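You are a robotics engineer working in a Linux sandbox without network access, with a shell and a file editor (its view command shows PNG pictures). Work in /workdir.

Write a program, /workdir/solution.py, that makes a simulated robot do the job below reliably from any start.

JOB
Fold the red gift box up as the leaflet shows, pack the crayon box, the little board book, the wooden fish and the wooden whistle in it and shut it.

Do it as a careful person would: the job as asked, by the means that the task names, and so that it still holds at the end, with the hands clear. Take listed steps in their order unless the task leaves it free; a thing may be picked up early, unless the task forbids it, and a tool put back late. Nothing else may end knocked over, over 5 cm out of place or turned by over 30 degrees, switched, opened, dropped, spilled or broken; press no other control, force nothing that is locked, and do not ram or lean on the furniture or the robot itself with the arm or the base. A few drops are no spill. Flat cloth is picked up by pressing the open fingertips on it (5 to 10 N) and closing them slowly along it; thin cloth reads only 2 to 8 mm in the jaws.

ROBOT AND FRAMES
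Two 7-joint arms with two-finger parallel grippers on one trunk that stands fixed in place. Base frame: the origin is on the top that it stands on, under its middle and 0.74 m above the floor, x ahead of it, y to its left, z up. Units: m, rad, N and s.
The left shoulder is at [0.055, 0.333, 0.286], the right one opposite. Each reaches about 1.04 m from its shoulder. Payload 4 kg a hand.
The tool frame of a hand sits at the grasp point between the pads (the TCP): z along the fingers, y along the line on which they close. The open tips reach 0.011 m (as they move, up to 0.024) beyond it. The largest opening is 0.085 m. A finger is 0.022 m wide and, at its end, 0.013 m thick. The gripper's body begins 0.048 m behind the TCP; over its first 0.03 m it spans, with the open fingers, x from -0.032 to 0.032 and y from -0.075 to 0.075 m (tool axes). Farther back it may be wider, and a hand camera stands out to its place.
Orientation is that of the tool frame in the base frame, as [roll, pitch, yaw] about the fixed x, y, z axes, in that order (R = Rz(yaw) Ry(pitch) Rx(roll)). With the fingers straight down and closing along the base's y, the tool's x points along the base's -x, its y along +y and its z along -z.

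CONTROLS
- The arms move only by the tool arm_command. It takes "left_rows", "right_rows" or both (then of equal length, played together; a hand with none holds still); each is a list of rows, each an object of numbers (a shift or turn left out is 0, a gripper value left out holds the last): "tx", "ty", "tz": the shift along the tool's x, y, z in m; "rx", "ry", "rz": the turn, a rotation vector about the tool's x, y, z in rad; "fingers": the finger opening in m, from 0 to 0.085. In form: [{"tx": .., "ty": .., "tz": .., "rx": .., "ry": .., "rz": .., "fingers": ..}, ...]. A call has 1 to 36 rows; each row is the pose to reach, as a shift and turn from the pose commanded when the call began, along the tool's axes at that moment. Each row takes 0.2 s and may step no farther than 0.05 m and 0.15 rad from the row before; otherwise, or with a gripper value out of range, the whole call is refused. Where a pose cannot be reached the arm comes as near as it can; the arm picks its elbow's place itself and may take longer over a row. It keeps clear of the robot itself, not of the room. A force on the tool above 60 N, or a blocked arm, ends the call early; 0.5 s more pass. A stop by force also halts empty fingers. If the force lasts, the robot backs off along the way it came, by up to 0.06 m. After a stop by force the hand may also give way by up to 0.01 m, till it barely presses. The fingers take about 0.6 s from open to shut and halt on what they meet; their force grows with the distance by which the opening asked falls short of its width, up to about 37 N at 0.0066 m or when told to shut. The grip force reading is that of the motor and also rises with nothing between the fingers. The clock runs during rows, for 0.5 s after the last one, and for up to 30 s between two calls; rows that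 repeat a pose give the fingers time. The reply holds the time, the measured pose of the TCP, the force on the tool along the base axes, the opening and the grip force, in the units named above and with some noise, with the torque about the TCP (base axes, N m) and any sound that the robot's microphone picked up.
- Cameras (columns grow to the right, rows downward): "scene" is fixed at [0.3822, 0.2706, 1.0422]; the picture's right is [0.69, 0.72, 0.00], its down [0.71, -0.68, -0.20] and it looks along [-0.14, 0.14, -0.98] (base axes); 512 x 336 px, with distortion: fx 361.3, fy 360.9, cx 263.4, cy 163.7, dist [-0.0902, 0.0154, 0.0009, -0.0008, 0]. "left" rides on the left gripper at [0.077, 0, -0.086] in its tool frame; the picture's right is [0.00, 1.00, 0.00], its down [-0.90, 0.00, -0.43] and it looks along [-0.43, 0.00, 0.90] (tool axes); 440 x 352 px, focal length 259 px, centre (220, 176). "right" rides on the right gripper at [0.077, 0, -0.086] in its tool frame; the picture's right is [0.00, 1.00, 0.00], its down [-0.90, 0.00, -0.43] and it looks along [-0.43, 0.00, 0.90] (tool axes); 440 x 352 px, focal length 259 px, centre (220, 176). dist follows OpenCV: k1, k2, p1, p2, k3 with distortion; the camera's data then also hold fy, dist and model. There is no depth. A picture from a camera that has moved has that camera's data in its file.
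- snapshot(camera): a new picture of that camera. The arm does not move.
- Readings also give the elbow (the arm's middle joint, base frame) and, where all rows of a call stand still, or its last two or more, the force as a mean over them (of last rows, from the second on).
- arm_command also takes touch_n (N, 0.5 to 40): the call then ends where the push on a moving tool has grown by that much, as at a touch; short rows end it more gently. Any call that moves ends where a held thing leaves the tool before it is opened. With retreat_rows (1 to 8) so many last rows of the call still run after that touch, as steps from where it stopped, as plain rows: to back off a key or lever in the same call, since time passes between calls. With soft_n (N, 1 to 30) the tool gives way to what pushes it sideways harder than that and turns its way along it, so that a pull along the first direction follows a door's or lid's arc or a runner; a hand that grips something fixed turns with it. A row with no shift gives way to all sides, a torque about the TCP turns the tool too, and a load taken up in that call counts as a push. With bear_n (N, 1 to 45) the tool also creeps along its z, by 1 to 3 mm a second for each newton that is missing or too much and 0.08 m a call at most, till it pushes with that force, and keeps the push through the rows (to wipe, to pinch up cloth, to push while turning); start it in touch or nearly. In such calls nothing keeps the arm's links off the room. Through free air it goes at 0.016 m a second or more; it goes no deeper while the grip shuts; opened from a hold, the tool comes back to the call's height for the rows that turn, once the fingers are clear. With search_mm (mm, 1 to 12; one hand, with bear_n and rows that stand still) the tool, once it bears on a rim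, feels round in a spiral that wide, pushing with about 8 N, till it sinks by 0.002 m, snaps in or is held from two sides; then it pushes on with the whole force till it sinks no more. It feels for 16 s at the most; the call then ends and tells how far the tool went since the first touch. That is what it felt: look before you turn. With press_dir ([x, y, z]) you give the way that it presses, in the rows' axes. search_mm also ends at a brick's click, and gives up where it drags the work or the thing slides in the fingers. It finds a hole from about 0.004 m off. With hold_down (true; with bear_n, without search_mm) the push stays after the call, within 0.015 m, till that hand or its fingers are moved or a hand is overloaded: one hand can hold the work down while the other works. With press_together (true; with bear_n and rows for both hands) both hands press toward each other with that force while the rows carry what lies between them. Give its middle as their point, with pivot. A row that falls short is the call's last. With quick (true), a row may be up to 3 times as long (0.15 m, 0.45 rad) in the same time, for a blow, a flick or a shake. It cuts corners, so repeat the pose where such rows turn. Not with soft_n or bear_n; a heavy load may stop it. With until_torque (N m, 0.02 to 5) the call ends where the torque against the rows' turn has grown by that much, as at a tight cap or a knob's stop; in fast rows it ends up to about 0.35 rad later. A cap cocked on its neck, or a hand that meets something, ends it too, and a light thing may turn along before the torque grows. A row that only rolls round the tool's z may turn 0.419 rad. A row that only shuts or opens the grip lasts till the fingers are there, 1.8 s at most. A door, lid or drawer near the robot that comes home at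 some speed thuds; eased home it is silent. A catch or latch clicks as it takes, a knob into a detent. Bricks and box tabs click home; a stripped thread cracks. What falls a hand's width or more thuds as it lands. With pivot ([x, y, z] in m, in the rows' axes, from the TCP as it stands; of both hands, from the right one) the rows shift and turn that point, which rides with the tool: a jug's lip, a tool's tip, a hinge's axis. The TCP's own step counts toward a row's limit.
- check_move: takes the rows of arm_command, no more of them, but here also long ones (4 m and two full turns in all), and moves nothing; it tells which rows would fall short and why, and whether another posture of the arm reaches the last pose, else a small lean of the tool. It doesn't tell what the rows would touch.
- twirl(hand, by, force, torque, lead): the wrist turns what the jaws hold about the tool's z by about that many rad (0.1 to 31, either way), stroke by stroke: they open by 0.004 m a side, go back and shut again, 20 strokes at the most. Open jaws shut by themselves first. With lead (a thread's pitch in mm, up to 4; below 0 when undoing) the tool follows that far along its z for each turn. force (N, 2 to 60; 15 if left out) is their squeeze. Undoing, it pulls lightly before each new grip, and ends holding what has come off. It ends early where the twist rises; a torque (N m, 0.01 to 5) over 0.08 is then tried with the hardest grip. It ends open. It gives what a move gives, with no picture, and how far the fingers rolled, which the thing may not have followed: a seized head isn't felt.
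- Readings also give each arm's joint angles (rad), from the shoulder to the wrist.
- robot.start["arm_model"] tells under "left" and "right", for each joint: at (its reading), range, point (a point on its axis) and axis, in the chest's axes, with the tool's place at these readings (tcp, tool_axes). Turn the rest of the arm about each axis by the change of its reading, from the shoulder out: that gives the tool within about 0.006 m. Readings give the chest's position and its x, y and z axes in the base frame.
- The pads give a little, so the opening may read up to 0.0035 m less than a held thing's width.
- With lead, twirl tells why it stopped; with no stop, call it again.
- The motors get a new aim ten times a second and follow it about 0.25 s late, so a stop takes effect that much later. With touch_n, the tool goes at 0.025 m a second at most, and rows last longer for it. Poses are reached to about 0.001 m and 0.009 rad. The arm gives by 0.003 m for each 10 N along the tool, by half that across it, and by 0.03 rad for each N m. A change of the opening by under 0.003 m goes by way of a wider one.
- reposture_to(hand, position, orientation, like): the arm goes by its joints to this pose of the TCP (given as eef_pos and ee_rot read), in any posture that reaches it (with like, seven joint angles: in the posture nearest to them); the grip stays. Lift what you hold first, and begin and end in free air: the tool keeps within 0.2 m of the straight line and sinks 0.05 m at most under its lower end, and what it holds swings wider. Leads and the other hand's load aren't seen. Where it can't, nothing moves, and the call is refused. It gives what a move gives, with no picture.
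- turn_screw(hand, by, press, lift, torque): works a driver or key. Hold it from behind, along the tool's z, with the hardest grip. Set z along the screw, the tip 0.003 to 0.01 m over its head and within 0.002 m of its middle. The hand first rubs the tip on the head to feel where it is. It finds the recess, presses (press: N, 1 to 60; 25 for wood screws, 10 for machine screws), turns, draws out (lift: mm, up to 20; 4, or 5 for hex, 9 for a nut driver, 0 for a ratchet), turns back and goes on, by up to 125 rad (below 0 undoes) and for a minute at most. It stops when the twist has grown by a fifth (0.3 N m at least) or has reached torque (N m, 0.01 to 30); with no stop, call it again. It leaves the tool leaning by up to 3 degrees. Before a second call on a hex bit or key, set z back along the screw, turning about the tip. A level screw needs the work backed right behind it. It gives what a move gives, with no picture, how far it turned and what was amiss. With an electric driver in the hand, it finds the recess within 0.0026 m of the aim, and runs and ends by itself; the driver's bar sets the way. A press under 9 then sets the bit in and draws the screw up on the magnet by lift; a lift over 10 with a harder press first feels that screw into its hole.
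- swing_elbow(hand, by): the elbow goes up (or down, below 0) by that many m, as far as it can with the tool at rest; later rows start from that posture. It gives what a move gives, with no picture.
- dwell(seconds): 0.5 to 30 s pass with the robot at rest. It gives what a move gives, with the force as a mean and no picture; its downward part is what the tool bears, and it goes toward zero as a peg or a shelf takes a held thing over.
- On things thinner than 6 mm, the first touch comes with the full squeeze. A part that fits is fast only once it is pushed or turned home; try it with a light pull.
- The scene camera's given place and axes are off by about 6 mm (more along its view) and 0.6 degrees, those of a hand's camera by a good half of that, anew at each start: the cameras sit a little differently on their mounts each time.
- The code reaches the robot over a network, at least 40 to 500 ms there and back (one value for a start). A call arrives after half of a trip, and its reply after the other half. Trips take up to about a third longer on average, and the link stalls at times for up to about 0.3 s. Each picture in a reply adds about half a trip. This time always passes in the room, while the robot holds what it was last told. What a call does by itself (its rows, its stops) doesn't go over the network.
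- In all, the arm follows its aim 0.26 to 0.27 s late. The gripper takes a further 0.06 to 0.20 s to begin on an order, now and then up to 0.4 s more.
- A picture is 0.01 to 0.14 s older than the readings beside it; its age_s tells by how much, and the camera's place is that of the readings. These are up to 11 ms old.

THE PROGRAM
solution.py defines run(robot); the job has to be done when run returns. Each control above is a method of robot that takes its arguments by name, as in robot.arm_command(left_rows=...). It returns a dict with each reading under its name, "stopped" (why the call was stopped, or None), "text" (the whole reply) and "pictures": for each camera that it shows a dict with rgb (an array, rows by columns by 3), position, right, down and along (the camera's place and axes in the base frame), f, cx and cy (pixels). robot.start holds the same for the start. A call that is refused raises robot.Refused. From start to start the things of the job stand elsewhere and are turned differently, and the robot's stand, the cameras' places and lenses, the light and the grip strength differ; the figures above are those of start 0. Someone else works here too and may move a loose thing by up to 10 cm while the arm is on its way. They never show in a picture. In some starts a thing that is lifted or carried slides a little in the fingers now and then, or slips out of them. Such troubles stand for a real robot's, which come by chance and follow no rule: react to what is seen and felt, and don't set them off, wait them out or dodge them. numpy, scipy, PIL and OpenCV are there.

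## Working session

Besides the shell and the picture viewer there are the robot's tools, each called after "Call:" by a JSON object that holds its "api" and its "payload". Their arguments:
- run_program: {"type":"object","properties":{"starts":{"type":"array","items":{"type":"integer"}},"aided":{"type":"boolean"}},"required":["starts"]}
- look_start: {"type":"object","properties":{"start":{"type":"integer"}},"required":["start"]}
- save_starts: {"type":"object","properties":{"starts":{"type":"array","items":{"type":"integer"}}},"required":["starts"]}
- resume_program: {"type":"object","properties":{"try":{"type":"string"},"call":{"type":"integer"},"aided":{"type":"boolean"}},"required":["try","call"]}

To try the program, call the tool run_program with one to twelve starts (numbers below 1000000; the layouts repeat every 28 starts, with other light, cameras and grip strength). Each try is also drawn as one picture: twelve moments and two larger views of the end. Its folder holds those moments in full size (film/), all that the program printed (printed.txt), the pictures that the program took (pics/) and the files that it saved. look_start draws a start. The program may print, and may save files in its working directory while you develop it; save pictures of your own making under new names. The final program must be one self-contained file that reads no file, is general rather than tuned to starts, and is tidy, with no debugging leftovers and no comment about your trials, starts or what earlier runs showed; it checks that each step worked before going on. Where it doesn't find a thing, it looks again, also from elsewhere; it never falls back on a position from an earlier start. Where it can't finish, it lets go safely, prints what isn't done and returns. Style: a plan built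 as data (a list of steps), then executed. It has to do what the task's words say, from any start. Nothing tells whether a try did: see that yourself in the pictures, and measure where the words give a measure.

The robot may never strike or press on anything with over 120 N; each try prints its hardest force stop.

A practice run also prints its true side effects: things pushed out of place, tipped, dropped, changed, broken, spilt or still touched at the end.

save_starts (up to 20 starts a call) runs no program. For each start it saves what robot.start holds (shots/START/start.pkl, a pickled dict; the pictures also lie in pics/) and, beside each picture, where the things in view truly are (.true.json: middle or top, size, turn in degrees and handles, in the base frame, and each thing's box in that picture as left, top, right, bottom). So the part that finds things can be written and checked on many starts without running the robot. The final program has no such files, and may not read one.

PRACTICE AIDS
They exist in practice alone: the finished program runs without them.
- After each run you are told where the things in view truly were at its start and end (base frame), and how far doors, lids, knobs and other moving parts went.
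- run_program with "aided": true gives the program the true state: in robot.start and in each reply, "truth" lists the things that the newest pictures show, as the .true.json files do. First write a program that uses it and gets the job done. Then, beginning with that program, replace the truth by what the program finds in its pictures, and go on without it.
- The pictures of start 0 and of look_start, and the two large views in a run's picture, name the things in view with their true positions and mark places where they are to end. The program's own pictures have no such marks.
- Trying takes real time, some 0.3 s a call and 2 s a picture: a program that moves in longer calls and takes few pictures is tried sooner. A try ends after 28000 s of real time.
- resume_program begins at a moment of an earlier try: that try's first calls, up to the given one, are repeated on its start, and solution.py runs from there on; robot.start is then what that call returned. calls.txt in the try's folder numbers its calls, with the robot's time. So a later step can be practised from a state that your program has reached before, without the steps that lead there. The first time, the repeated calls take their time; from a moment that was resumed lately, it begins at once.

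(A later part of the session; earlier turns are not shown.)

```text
truly, at the end (base frame, m): red gift box right wall top middle [0.278, -0.012, 0.061], turned to 80.5 degrees (shut 90.0, open 0.0); red gift box left wall top middle [0.237, 0.174, 0.061], turned to 82.1 degrees (shut 90.0, open 0.0); red gift box right lid wing middle [0.276, -0.004, 0.036], turned to 91.1 degrees (shut 90.0, open 0.0); red gift box right inner wall middle [0.277, -0.009, 0.033], turned to 98.7 degrees (shut 90.0, open 0.0); red gift box right outer wall middle [0.279, -0.015, 0.031], turned to 89.6 degrees (shut 90.0, open 0.0); red gift box lid middle [0.258, 0.081, 0.058], turned to 91.0 degrees (shut 90.0, open 0.0); red gift box left lid wing middle [0.239, 0.164, 0.037], turned to 94.5 degrees (shut 90.0, open 0.0); red gift box left inner wall middle [0.238, 0.17, 0.032], turned to 97.1 degrees (shut 90.0, open 0.0); red gift box left outer wall middle [0.236, 0.177, 0.031], turned to 89.6 degrees (shut 90.0, open 0.0); red gift box back wall middle [0.314, 0.093, 0.031], turned to 91.3 degrees (shut 90.0, open 0.0); red gift box front wall middle [0.199, 0.068, 0.031], turned to 89.1 degrees (shut 90.0, open 0.0); pillar middle [0.175, -0.365, 0.083], turned 90.0 degrees; small candle middle [0.235, -0.355, 0.036], turned 90.0 degrees
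truly, parts that move: red gift box left inner wall turns from 90 (shut) to 0 (open) degrees: 0 at the start, 0 to 109.5 on the way, 97.1 at the end; red gift box left wall top turns from 90 (shut) to 0 (open) degrees: 0 at the start, -0.5 to 92.7 on the way, 82.1 at the end; red gift box left outer wall turns from 90 (shut) to 0 (open) degrees: -0 at the start, -1.4 to 90.4 on the way, 89.6 at the end; red gift box left front ear turns from 90 (shut) to 0 (open) degrees: -0 at the start, -23.4 to 151.7 on the way, 89.5 at the end; red gift box left back ear turns from 90 (shut) to 0 (open) degrees: 0 at the start, -27.8 to 150.6 on the way, 89.5 at the end; red gift box left lid wing turns from 90 (shut) to 0 (open) degrees: 0 at the start, 0 to 159.4 on the way, 94.5 at the end; red gift box right front ear turns from 90 (shut) to 0 (open) degrees: -0 at the start, -23.4 to 151.9 on the way, 89.5 at the end; red gift box front wall turns from 90 (shut) to 0 (open) degrees: 0 at the start, 0 to 144.7 on the way, 89.1 at the end

start 153: the program ran to its end; ended at 2127 s after 713 calls; force stops 0; side effects: none; picture: runs/084_start153/film.png
truly, at the start (base frame, m): red gift box middle [0.237, 0.236, 0.002], turned 72.0 degrees; crayon box middle [0.13, 0.669, 0.009], turned -96.0 degrees; red gift box inside top [0.233, 0.237, 0.003], turned 72.0 degrees; little board book middle [0.102, 0.556, 0.009], turned -73.0 degrees; wooden fish middle [-0.008, 0.455, 0.009], turned 64.0 degrees; wooden whistle middle [0.23, 0.569, 0.009], turned 92.0 degrees; red gift box left front ear middle [0.282, 0.093, 0.002], turned to -0.0 degrees (shut 90.0, open 0.0); red gift box front wall middle [0.321, 0.208, 0.002], turned to 0.0 degrees (shut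 90.0, open 0.0); red gift box left outer wall middle [0.197, 0.114, 0.002], turned to -0.0 degrees (shut 90.0, open 0.0); red gift box left wall top middle [0.186, 0.083, 0.002], turned to 0.0 degrees (shut 90.0, open 0.0); red gift box left inner wall middle [0.176, 0.052, 0.002], turned to 0.0 degrees (shut 90.0, open 0.0); red gift box right front ear middle [0.358, 0.323, 0.002], turned to -0.0 degrees (shut 90.0, open 0.0); red gift box left back ear middle [0.116, 0.148, 0.002], turned to 0.0 degrees (shut 90.0, open 0.0); red gift box back wall middle [0.153, 0.264, 0.002], turned to -0.0 degrees (shut 90.0, open 0.0); red gift box right outer wall middle [0.278, 0.357, 0.002], turned to -0.0 degrees (shut 90.0, open 0.0); red gift box right wall top middle [0.288, 0.388, 0.002], turned to 0.0 degrees (shut 90.0, open 0.0)
truly, at the end (base frame, m): red gift box middle [0.252, -0.07, 0.002], turned 114.0 degrees; crayon box middle [0.268, -0.116, 0.012], turned -155.0 degrees; red gift box inside top [0.249, -0.071, 0.003], turned 114.0 degrees; little board book middle [0.231, -0.075, 0.012], turned -157.0 degrees; wooden fish middle [0.209, -0.029, 0.012], turned 27.0 degrees; wooden whistle middle [0.345, 0.577, 0.009], turned 95.0 degrees; red gift box left lid wing middle [0.239, -0.195, 0.119], turned to 0.1 degrees (shut 90.0, open 0.0); red gift box tuck flap middle [0.192, -0.097, 0.201], turned to 0.7 degrees (shut 90.0, open 0.0); pillar middle [0.125, -0.415, 0.083], turned 90.0 degrees; red gift box left wall top middle [0.291, -0.156, 0.061], turned to 81.7 degrees (shut 90.0, open 0.0); small candle middle [0.185, -0.405, 0.036], turned 90.0 degrees; spindle middle [0.126, -0.482, 0.094], turned 90.0 degrees; red gift box lid middle [0.194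, -0.096, 0.118], turned to 0.6 degrees (shut 90.0, open 0.0); small candle middle [0.185, -0.455, 0.036], turned 90.0 degrees; red gift box left back ear middle [0.26, -0.17, 0.031], turned to 89.5 degrees (shut 90.0, open 0.0); red gift box left outer wall middle [0.293, -0.159, 0.031], turned to 89.6 degrees (shut 90.0, open 0.0)
truly, parts that move: red gift box left front ear turns from 90 (shut) to 0 (open) degrees: -0 at the start, -19.8 to 151.3 on the way, 89.5 at the end; red gift box front wall turns from 90 (shut) to 0 (open) degrees: 0 at the start, 0 to 143.4 on the way, 90.1 at the end; red gift box left outer wall turns from 90 (shut) to 0 (open) degrees: -0 at the start, -0.6 to 90.4 on the way, 89.6 at the end; red gift box left wall top turns from 90 (shut) to 0 (open) degrees: 0 at the start, -0.4 to 93.7 on the way, 81.7 at the end; red gift box left inner wall turns from 90 (shut) to 0 (open) degrees: 0 at the start, 0 to 98.8 on the way, 97.5 at the end; red gift box right front ear turns from 90 (shut) to 0 (open) degrees: -0 at the start, -19.8 to 153.4 on the way, 89.5 at the end; red gift box left back ear turns from 90 (shut) to 0 (open) degrees: 0 at the start, -27.8 to 146.8 on the way, 89.5 at the end; red gift box back wall turns from 90 (shut) to 0 (open) degrees: -0 at the start, -0 to 147.7 on the way, 87.5 at the end
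Could not pack the wooden whistle: the wooden whistle is not between the fingers
Could not pack the wooden whistle: the wooden whistle was not found
Could not pack the wooden whistle: the wooden whistle was not found
Could not pack the wooden whistle: the wooden whistle was not found
Could not pack the wooden whistle: the wooden whistle was not found
Could not pack the wooden whistle: the wooden whistle was not found
FAILED at 10 pack the wooden whistle

start 156: the program ran to its end; ended at 2653 s after 805 calls; force stops 0; side effects: none; picture: runs/084_start156/film.png
truly, at the start (base frame, m): red gift box middle [0.298, 0.322, 0.002], turned 113.0 degrees; crayon box middle [0.221, 0.705, 0.009], turned -153.0 degrees; red gift box inside top [0.294, 0.32, 0.003], turned 113.0 degrees; little board book middle [0.0, 0.78, 0.009], turned -54.0 degrees; wooden fish middle [0.028, 0.685, 0.009], turned 39.0 degrees; wooden whistle middle [0.348, 0.665, 0.009], turned 66.0 degrees; red gift box left inner wall middle [0.372, 0.143, 0.002], turned to 0.0 degrees (shut 90.0, open 0.0); red gift box left wall top middle [0.359, 0.173, 0.002], turned to 0.0 degrees (shut 90.0, open 0.0); red gift box right inner wall middle [0.224, 0.5, 0.002], turned to 0.0 degrees (shut 90.0, open 0.0); red gift box left outer wall middle [0.347, 0.204, 0.002], turned to -0.0 degrees (shut 90.0, open 0.0); red gift box left back ear middle [0.264, 0.177, 0.002], turned to 0.0 degrees (shut 90.0, open 0.0); red gift box right wall top middle [0.236, 0.471, 0.002], turned to 0.0 degrees (shut 90.0, open 0.0); red gift box left front ear middle [0.425, 0.243, 0.002], turned to -0.0 degrees (shut 90.0, open 0.0); red gift box left lid wing middle [0.176, 0.154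, 0.002], turned to 0.0 degrees (shut 90.0, open 0.0); red gift box right outer wall middle [0.249, 0.44, 0.002], turned to -0.0 degrees (shut 90.0, open 0.0); red gift box right front ear middle [0.332, 0.467, 0.002], turned to -0.0 degrees (shut 90.0, open 0.0)
truly, at the end (base frame, m): pillar middle [0.225, -0.315, 0.083], turned 90.0 degrees; spindle middle [0.226, -0.382, 0.094], turned 90.0 degrees; small candle middle [0.285, -0.305, 0.036], turned 90.0 degrees; small candle middle [0.285, -0.355, 0.036], turned 90.0 degrees; pillar middle [0.225, -0.445, 0.083], turned 90.0 degrees; small candle middle [0.285, -0.405, 0.036], turned 90.0 degrees; candle block middle [0.255, -0.38, 0.01], turned 90.0 degrees; small candle middle [0.285, -0.455, 0.036], turned 90.0 degrees; red gift box right wall top middle [0.254, -0.046, 0.061], turned to 82.4 degrees (shut 90.0, open 0.0); red gift box right lid wing middle [0.25, -0.037, 0.046], turned to 93.3 degrees (shut 90.0, open 0.0); cross bar middle [0.37, -0.425, 0.005], turned 87.0 degrees; red gift box right outer wall middle [0.255, -0.05, 0.031], turned to 89.6 degrees (shut 90.0, open 0.0); red gift box left wall top middle [0.218, 0.141, 0.061], turned to 82.0 degrees (shut 90.0, open 0.0); red gift box right inner wall middle [0.253, -0.043, 0.032], turned to 96.8 degrees (shut 90.0, open 0.0); red gift box left lid wing middle [0.218, 0.131, 0.046], turned to 92.6 degrees (shut 90.0, open 0.0); red gift box left outer wall middle [0.218, 0.144, 0.031], turned to 89.6 degrees (shut 90.0, open 0.0)
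truly, parts that move: red gift box left inner wall turns from 90 (shut) to 0 (open) degrees: 0 at the start, 0 to 107 on the way, 97.3 at the end; red gift box left wall top turns from 90 (shut) to 0 (open) degrees: 0 at the start, 0 to 92.7 on the way, 82 at the end; red gift box right inner wall turns from 90 (shut) to 0 (open) degrees: 0 at the start, 0 to 108.3 on the way, 96.8 at the end; red gift box left outer wall turns from 90 (shut) to 0 (open) degrees: -0 at the start, -0 to 90.4 on the way, 89.6 at the end; red gift box left back ear turns from 90 (shut) to 0 (open) degrees: 0 at the start, -27.8 to 152.9 on the way, 89.5 at the end; red gift box right wall top turns from 90 (shut) to 0 (open) degrees: 0 at the start, -0.3 to 93.7 on the way, 82.4 at the end; red gift box left front ear turns from 90 (shut) to 0 (open) degrees: -0 at the start, -26.8 to 149.6 on the way, 89.5 at the end; red gift box left lid wing turns from 90 (shut) to 0 (open) degrees: 0 at the start, 0 to 161.9 on the way, 92.6 at the end
Could not pack the crayon box: the left hand was stopped: stopped in row 21 (left hand): the held thing left the tool; the commanded pose is now the measured one
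Could not shut the lid: the card did not stay folded
Could not shut the lid: the card did not stay folded
Could not shut the lid: the card did not stay folded
Could not shut the lid: the card did not stay folded
Could not shut the lid: the card did not stay folded
Could not shut the lid: the card did not stay folded
FAILED at 15 shut the lid

start 161: the program ran to its end; ended at 2303 s after 755 calls; force stops 0; side effects: none; picture: runs/084_start161/film.png
truly, at the start (base frame, m): red gift box middle [0.236, 0.277, 0.002], turned 59.0 degrees; crayon box middle [0.268, 0.624, 0.009], turned -177.0 degrees; red gift box inside top [0.233, 0.279, 0.003], turned 59.0 degrees; little board book middle [0.083, 0.578, 0.009], turned 134.0 degrees; wooden fish middle [0.116, 0.718, 0.009], turned 72.0 degrees; wooden whistle middle [0.245, 0.742, 0.009], turned 169.0 degrees; red gift box left front ear middle [0.247, 0.128, 0.002], turned to -0.0 degrees (shut 90.0, open 0.0); red gift box right lid wing middle [0.142, 0.462, 0.002], turned to 0.0 degrees (shut 90.0, open 0.0); red gift box front wall middle [0.311, 0.231, 0.002], turned to 0.0 degrees (shut 90.0, open 0.0); red gift box left wall top middle [0.152, 0.14, 0.002], turned to 0.0 degrees (shut 90.0, open 0.0); red gift box left inner wall middle [0.135, 0.112, 0.002], turned to 0.0 degrees (shut 90.0, open 0.0); red gift box left outer wall middle [0.169, 0.168, 0.002], turned to -0.0 degrees (shut 90.0, open 0.0); red gift box tuck flap middle [0.015, 0.412, 0.002], turned to -0.0 degrees (shut 90.0, open 0.0); red gift box right back ear middle [0.225, 0.426, 0.002], turned to 0.0 degrees (shut 90.0, open 0.0); red gift box lid middle [0.086, 0.368, 0.002], turned to -0.0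 degrees (shut 90.0, open 0.0)
truly, at the end (base frame, m): red gift box right wall top middle [0.226, -0.143, 0.061], turned to 83.0 degrees (shut 90.0, open 0.0); red gift box lid middle [0.246, -0.05, 0.058], turned to 91.0 degrees (shut 90.0, open 0.0); red gift box right lid wing middle [0.228, -0.133, 0.037], turned to 96.1 degrees (shut 90.0, open 0.0); red gift box right inner wall middle [0.226, -0.14, 0.032], turned to 96.3 degrees (shut 90.0, open 0.0); red gift box right outer wall middle [0.225, -0.146, 0.031], turned to 89.6 degrees (shut 90.0, open 0.0); red gift box back wall middle [0.303, -0.062, 0.031], turned to 91.3 degrees (shut 90.0, open 0.0); red gift box front wall middle [0.187, -0.038, 0.031], turned to 89.1 degrees (shut 90.0, open 0.0); red gift box tuck flap middle [0.19, -0.038, 0.03], turned to 88.6 degrees (shut 90.0, open 0.0); red gift box left wall top middle [0.265, 0.043, 0.061], turned to 82.2 degrees (shut 90.0, open 0.0); spindle middle [0.126, -0.482, 0.094], turned 90.0 degrees; pillar middle [0.125, -0.415, 0.083], turned 90.0 degrees; small candle middle [0.185, -0.405, 0.036], turned 90.0 degrees; small candle middle [0.185, -0.455, 0.036], turned 90.0 degrees; red gift box left inner wall middle [0.265, 0.039, 0.032], turned to 97.1 degrees (shut 90.0, open 0.0); red gift box left outer wall middle [0.266, 0.046, 0.031], turned to 89.6 degrees (shut 90.0, open 0.0); small candle middle [0.185, -0.505, 0.036], turned 90.0 degrees
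truly, parts that move: red gift box left front ear turns from 90 (shut) to 0 (open) degrees: -0 at the start, -11.4 to 151.9 on the way, 89.5 at the end; red gift box right lid wing turns from 90 (shut) to 0 (open) degrees: 0 at the start, -0.4 to 163.3 on the way, 96.1 at the end; red gift box front wall turns from 90 (shut) to 0 (open) degrees: 0 at the start, 0 to 145.3 on the way, 89.1 at the end; red gift box left wall top turns from 90 (shut) to 0 (open) degrees: 0 at the start, -0.5 to 93.5 on the way, 82.2 at the end; red gift box left inner wall turns from 90 (shut) to 0 (open) degrees: 0 at the start, 0 to 98.9 on the way, 97.1 at the end; red gift box left outer wall turns from 90 (shut) to 0 (open) degrees: -0 at the start, -1.2 to 90.4 on the way, 89.6 at the end; red gift box tuck flap turns from 90 (shut) to 0 (open) degrees: -0 at the start, -0 to 125.4 on the way, 88.6 at the end; red gift box right back ear turns from 90 (shut) to 0 (open) degrees: 0 at the start, -30.9 to 149.5 on the way, 89.5 at the end

start 163: the program ran to its end; ended at 1760 s after 597 calls; force stops 0; side effects: none; picture: runs/084_start163/film.png
truly, at the start (base frame, m): red gift box middle [0.286, 0.222, 0.002], turned 100.0 degrees; crayon box middle [0.378, 0.628, 0.009], turned 19.0 degrees; red gift box inside top [0.282, 0.221, 0.003], turned 100.0 degrees; little board book middle [0.277, 0.546, 0.009], turned -148.0 degrees; wooden fish middle [0.058, 0.743, 0.009], turned 42.0 degrees; wooden whistle middle [0.244, 0.702, 0.009], turned -1.0 degrees; red gift box left inner wall middle [0.32, 0.032, 0.002], turned to 0.0 degrees (shut 90.0, open 0.0); red gift box left wall top middle [0.314, 0.063, 0.002], turned to 0.0 degrees (shut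 90.0, open 0.0); red gift box left front ear middle [0.393, 0.118, 0.002], turned to -0.0 degrees (shut 90.0, open 0.0); red gift box left outer wall middle [0.309, 0.096, 0.002], turned to -0.0 degrees (shut 90.0, open 0.0); red gift box left back ear middle [0.222, 0.087, 0.002], turned to 0.0 degrees (shut 90.0, open 0.0); red gift box front wall middle [0.373, 0.237, 0.002], turned to 0.0 degrees (shut 90.0, open 0.0); red gift box back wall middle [0.198, 0.206, 0.002], turned to -0.0 degrees (shut 90.0, open 0.0); red gift box left lid wing middle [0.131, 0.083, 0.002], turned to 0.0 degrees (shut 90.0, open 0.0); red gift box lid middle [0.113, 0.19, 0.002], turned to -0.0 degrees (shut 90.0, open 0.0); red gift box right front ear middle [0.35, 0.356, 0.002], turned to -0.0 degrees (shut 90.0, open 0.0)
truly, at the end (base frame, m): red gift box middle [0.267, 0.105, 0.002], turned -72.0 degrees; red gift box right wall top middle [0.296, 0.014, 0.061], turned to 83.0 degrees (shut 90.0, open 0.0); red gift box left wall top middle [0.238, 0.195, 0.061], turned to 81.1 degrees (shut 90.0, open 0.0); red gift box right lid wing middle [0.293, 0.022, 0.037], turned to 91.0 degrees (shut 90.0, open 0.0); red gift box right inner wall middle [0.295, 0.018, 0.032], turned to 96.3 degrees (shut 90.0, open 0.0); red gift box right outer wall middle [0.297, 0.011, 0.031], turned to 89.6 degrees (shut 90.0, open 0.0); red gift box lid middle [0.267, 0.105, 0.059], turned to 90.0 degrees (shut 90.0, open 0.0); red gift box left lid wing middle [0.24, 0.186, 0.038], turned to 93.1 degrees (shut 90.0, open 0.0); red gift box left inner wall middle [0.239, 0.192, 0.033], turned to 98.1 degrees (shut 90.0, open 0.0); red gift box left outer wall middle [0.237, 0.199, 0.031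], turned to 89.6 degrees (shut 90.0, open 0.0); red gift box back wall middle [0.322, 0.122, 0.031], turned to 91.3 degrees (shut 90.0, open 0.0); red gift box front wall middle [0.21, 0.087, 0.031], turned to 89.1 degrees (shut 90.0, open 0.0); pillar middle [0.225, -0.365, 0.083], turned 90.0 degrees; small candle middle [0.285, -0.355, 0.036], turned 90.0 degrees; gift box leaflet middle [-0.107, 0.303, 0.133], turned 87.0 degrees
truly, parts that move: red gift box left inner wall turns from 90 (shut) to 0 (open) degrees: 0 at the start, 0 to 103.3 on the way, 98.1 at the end; red gift box left wall top turns from 90 (shut) to 0 (open) degrees: 0 at the start, 0 to 94.3 on the way, 81.1 at the end; red gift box left front ear turns from 90 (shut) to 0 (open) degrees: -0 at the start, -23.4 to 148.2 on the way, 89.5 at the end; red gift box left outer wall turns from 90 (shut) to 0 (open) degrees: -0 at the start, -0 to 90.4 on the way, 89.6 at the end; red gift box left back ear turns from 90 (shut) to 0 (open) degrees: 0 at the start, -27.8 to 148.9 on the way, 89.5 at the end; red gift box front wall turns from 90 (shut) to 0 (open) degrees: 0 at the start, 0 to 144.7 on the way, 89.1 at the end; red gift box back wall turns from 90 (shut) to 0 (open) degrees: -0 at the start, -0 to 147.9 on the way, 91.3 at the end; red gift box left lid wing turns from 90 (shut) to 0 (open) degrees: 0 at the start, -0.3 to 157.2 on the way, 93.1 at the end
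```

```bash
cd /workdir && ls runs | tail -15 && wc -l parts/*.py
```

```text
083_start160
083_start162
083_start164
083_start166
083_start167
084_start142
084_start144
084_start146
084_start148
084_start153
084_start156
084_start158
084_start161
084_start162
084_start163
   172 parts/1_geometry.py
    97 parts/2_card.py
    89 parts/3_arm.py
   188 parts/4_body.py
   188 parts/5_sight.py
    86 parts/6_room.py
   307 parts/7_strokes.py
   267 parts/8_planner.py
   589 parts/9a_job.py
    51 parts/9b_plan.py
  2034 total
```

```bash
cd /workdir && for s in 156 162 158 142 144 148 161 163; do echo == $s; grep -n "VARIANT\|draw_packed\|toy_in_box\|FORCED\|tidy\|straying" runs/084_start$s/log.txt | cut -c1-220; done
```

```text
== 156
1:[0] VARIANT 0
131:[341]   toy_in_box crayon box [ -0.0507   0.0083 -86.161 ] score 0.61 true [-0.0494  0.0077  0.012 ] 
143:[369]   toy_in_box board book [  0.0049   0.0207 -89.2221] score 0.53 true [0.004  0.0202 0.012 ] (6s)
160:[408]   toy_in_box wooden fish [  0.0559   0.0155 -83.2574] score 0.68 true [0.0532 0.021  0.012 ] (7s)
172:[434]   toy_in_box wooden whistle [ 0.0466 -0.0291  0.9955] score 0.71 true [ 0.0453 -0.0295  0.012 ] (10s)
179:[450]   toy_in_box wooden whistle [ 0.0461 -0.0301  1.9171] score 0.66 true [ 0.0458 -0.0287  0.012 ] (10s)
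180:[450]   draw_packed wooden whistle by [-12.3079   0.       0.    ] ->  box [-52.2902   8.1692] T [-50.0726   7.9206] ; book [ 4.3306 20.7424] T [ 3.7856 19.8914] ; fish [55.4242 14.4621] T [53.6926 21.4034] ; stle [ 
185:[469]   toy_in_box wooden whistle [ 0.0466 -0.0292  0.0179] score 0.68 true [ 0.0453 -0.0296  0.012 ] (11s)
186:[469]   draw_packed wooden whistle by [-11.8822   0.       0.    ] ->  box [-53.3037   7.6628] T [-50.5692   8.4115] ; book [ 4.431  21.6879] T [ 3.4378 19.9545] ; fish [54.6364 14.6581] T [53.6769 20.9711] ; stle [ 
191:[485]   toy_in_box crayon box [ -0.0506   0.0084 -87.0077] score 0.72 true [-0.047   0.0086  0.012 ] (10s)
192:[485]   draw_packed crayon box by [4.7657 0.     0.    ] ->  box [-50.5681   8.4184] T [-46.9711   8.6436] ; book [ 4.8066 20.3199] T [ 4.3038 19.4545] ; fish [54.643  14.6337] T [53.6769 20.9711] ; stle [ 46.6275 -2
197:[502]   toy_in_box wooden whistle [ 0.0464 -0.0296  0.5751] score 0.71 true [ 0.0458 -0.0288  0.012 ] (7s)
198:[502]   draw_packed wooden whistle by [-12.1288   0.       0.    ] ->  box [-52.0134   7.5239] T [-47.1148   7.8225] ; book [ 3.2374 19.988 ] T [ 3.9637 19.5266] ; fish [55.3623 14.6974] T [53.6926 20.5453] ; stle [ 
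== 162
1:[0] VARIANT 2
125:[367]   toy_in_box crayon box [ -0.0509   0.0036 -87.2566] score 0.79 true [-0.05    0.0022  0.012 ] 
142:[410]   toy_in_box board book [  0.0041   0.0206 -88.0003] score 0.71 true [0.0046 0.0187 0.012 ] (6s)
156:[444]   toy_in_box wooden fish [ 0.0544  0.0293 89.2792] score 0.75 true [0.0543 0.0218 0.012 ] (7s)
175:[495]   toy_in_box wooden whistle [ 0.0274 -0.0293  0.1805] score 0.65 true [ 0.0269 -0.0285  0.012 ] (9s)
181:[512]   toy_in_box wooden fish [ 0.057   0.0269 87.3916] score 0.65 true [0.0569 0.0221 0.012 ] (8s)
182:[512]   draw_packed wooden fish by [9. 0. 0.] ->  box [-53.7118  -0.1992] T [-52.2916   1.8949] ; book [ 4.2366 17.2931] T [ 4.4548 19.4976] ; fish [56.9639 26.928 ] T [56.9465 22.0703] ; stle [ 27.5326 -29.2396] T [
== 158
1:[0] VARIANT 1
118:[356]   toy_in_box crayon box [ -0.0509   0.004  -88.111 ] score 0.73 true [-0.0489  0.0039  0.012 ] 
135:[403]   toy_in_box board book [  0.0053   0.0187 -89.1928] score 0.77 true [0.0061 0.019  0.012 ] 
149:[438]   toy_in_box wooden fish [  0.0546   0.0133 -86.1908] score 0.76 true [0.0545 0.0198 0.012 ] (6s)
175:[532]   toy_in_box wooden whistle [ 0.0273 -0.0297 -1.7495] score 0.74 true [ 0.0288 -0.0313  0.012 ] (9s)
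181:[554]   toy_in_box crayon box [ -0.056    0.0023 -88.4061] score 0.81 true [-0.0557  0.001   0.012 ] (9s)
182:[554]   draw_packed crayon box by [-9.  0.  0.] ->  box [-56.0312   2.3457] T [-55.7044   1.0088] ; book [ 5.6042 20.0398] T [ 5.804  19.1393] ; fish [54.434  14.0692] T [54.1602 20.7769] ; stle [ 26.5394 -29.8272] T
188:[574]   toy_in_box crayon box [ -0.0551   0.0026 -88.3236] score 0.81 true [-0.0557  0.001   0.012 ] (10s)
189:[574]   draw_packed crayon box by [4.6071 0.     0.    ] ->  box [-55.0929   2.6017] T [-55.7044   1.0088] ; book [ 5.5753 20.0478] T [ 5.804  19.1393] ; fish [55.3553 14.4843] T [54.1602 20.7769] ; stle [ 27.5239 -2
== 142
1:[0] VARIANT 2
128:[349]   toy_in_box crayon box [ -0.0515   0.0095 -88.3742] score 0.60 true [-0.0496  0.0082  0.012 ] 
141:[376]   toy_in_box board book [  0.0016   0.0176 -88.4034] score 0.51 true [0.003  0.0189 0.012 ] (5s)
158:[414]   toy_in_box wooden fish [  0.0555   0.0144 -89.5778] score 0.49 true [0.055  0.0204 0.012 ] (6s)
173:[449]   toy_in_box wooden whistle [ 0.0262 -0.0276  0.1893] score 0.47 true [ 0.0253 -0.0272  0.012 ] (10s)
179:[464]   toy_in_box wooden fish [  0.0561   0.015  -89.7718] score 0.78 true [0.055  0.0204 0.012 ] (11s)
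180:[464]   draw_packed wooden fish by [9. 0. 0.] ->  box [-54.5173   7.541 ] T [-51.3996   7.1473] ; book [ 1.934  17.7837] T [ 2.0049 17.7758] ; fish [56.0681 15.0454] T [54.9515 20.3552] ; stle [ 26.2392 -27.5954] T [
186:[485]   toy_in_box crayon box [ -0.0523   0.0075 -86.8177] score 0.78 true [-0.0481  0.0086  0.012 ] (10s)
187:[485]   draw_packed crayon box by [4.3043 0.     0.    ] ->  box [-52.2625   7.5256] T [-48.0883   8.574 ] ; book [ 3.3306 18.0806] T [ 3.3882 18.0699] ; fish [56.0802 15.0005] T [55.4961 21.1938] ; stle [ 26.2171 -2
== 144
1:[0] VARIANT 1
124:[342]   toy_in_box crayon box [ -0.0493   0.0073 -91.8505] score 0.60 true [-0.0486  0.0066  0.012 ] 
136:[364]   toy_in_box board book [  0.0077   0.021  -91.7542] score 0.53 true [0.0071 0.0203 0.012 ] (5s)
153:[401]   toy_in_box wooden fish [  0.0559   0.0155 -94.8655] score 0.73 true [0.0564 0.0204 0.012 ] (6s)
165:[428]   toy_in_box wooden whistle [ 0.0253 -0.0273  1.4443] score 0.70 true [ 0.026  -0.0278  0.012 ] (9s)
171:[443]   toy_in_box crayon box [ -0.05     0.0073 -91.2924] score 0.72 true [-0.0493  0.0058  0.012 ] (9s)
172:[443]   draw_packed crayon box by [-9.  0.  0.] ->  box [-49.9559   7.3081] T [-49.3069   5.8161] ; book [ 8.0916 20.5555] T [ 6.7496 19.9109] ; fish [55.729  16.0087] T [56.3391 22.3361] ; stle [ 25.3847 -27.2143] T
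== 148
1:[0] VARIANT 3
121:[325]   toy_in_box crayon box [ -0.0484   0.0062 -89.0938] score 0.59 true [-0.05    0.0049  0.012 ] 
147:[398]   toy_in_box board book [  0.0067   0.0226 -88.8445] score 0.52 true [0.0056 0.0192 0.012 ] (5s)
164:[439]   toy_in_box wooden fish [ 0.0567  0.0275 94.6038] score 0.51 true [0.0557 0.0187 0.012 ] (8s)
183:[494]   toy_in_box wooden whistle [ 0.0279 -0.0291 -1.7348] score 0.52 true [ 0.0293 -0.0309  0.012 ] (8s)
189:[511]   toy_in_box wooden whistle [ 0.0297 -0.0299 -1.8773] score 0.51 true [ 0.0293 -0.0309  0.012 ] (9s)
190:[511]   draw_packed wooden whistle by [ 16. -13.   0.] ->  box [-49.8692  -5.0067] T [-50.0452   4.9475] ; book [ 6.71  21.047] T [ 5.9736 19.1916] ; fish [56.9679 26.9751] T [56.1315 19.628 ] ; stle [ 29.7121 -29.90
== 161
1:[0] VARIANT 3
139:[461]   toy_in_box crayon box [ -0.0492  -0.0013 -82.9354] score 0.59 true [-0.05   -0.0039  0.012 ] 
152:[490]   toy_in_box board book [  0.0081   0.0145 -91.8075] score 0.49 true [0.0067 0.0172 0.012 ] (6s)
164:[516]   toy_in_box wooden fish [  0.0541   0.0177 -91.7492] score 0.52 true [0.0541 0.0197 0.012 ] (8s)
176:[545]   toy_in_box wooden whistle [ 0.0252 -0.0327  0.5921] score 0.42 true [ 0.0247 -0.0308  0.012 ] (8s)
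182:[569]   toy_in_box wooden whistle [ 0.025  -0.0327  1.8752] score 0.50 true [ 0.0241 -0.031   0.012 ] (9s)
183:[569]   draw_packed wooden whistle by [ 16. -13.   0.] ->  box [-50.9998  -0.1587] T [-50.0322  -2.9633] ; book [ 8.4142 18.1439] T [ 6.8916 17.2773] ; fish [53.7779 15.7778] T [53.3198 20.3469] ; stle [ 25.0477 -32.
== 163
1:[0] VARIANT 2
121:[323]   toy_in_box crayon box [ -0.0502   0.0065 -86.6353] score 0.60 true [-0.0493  0.0073  0.012 ] 
133:[345]   toy_in_box board book [  0.0064   0.0188 -89.6416] score 0.58 true [0.006  0.0196 0.012 ] (6s)
150:[388]   toy_in_box wooden fish [  0.0549   0.0139 -86.3895] score 0.51 true [0.0549 0.0191 0.012 ] (6s)
162:[412]   toy_in_box wooden whistle [ 0.0264 -0.0307  0.8341] score 0.49 true [ 0.0251 -0.0311  0.012 ] (10s)
168:[429]   toy_in_box wooden fish [  0.0562   0.0143 -89.3724] score 0.51 true [0.0554 0.02   0.012 ] (8s)
169:[429]   draw_packed wooden fish by [9. 0. 0.] ->  box [-51.1488   6.9857] T [-50.2032   7.0455] ; book [ 7.1953 18.9005] T [ 6.0359 18.4545] ; fish [56.2203 14.2577] T [55.409  19.9711] ; stle [ 26.2483 -30.8387] T [
```

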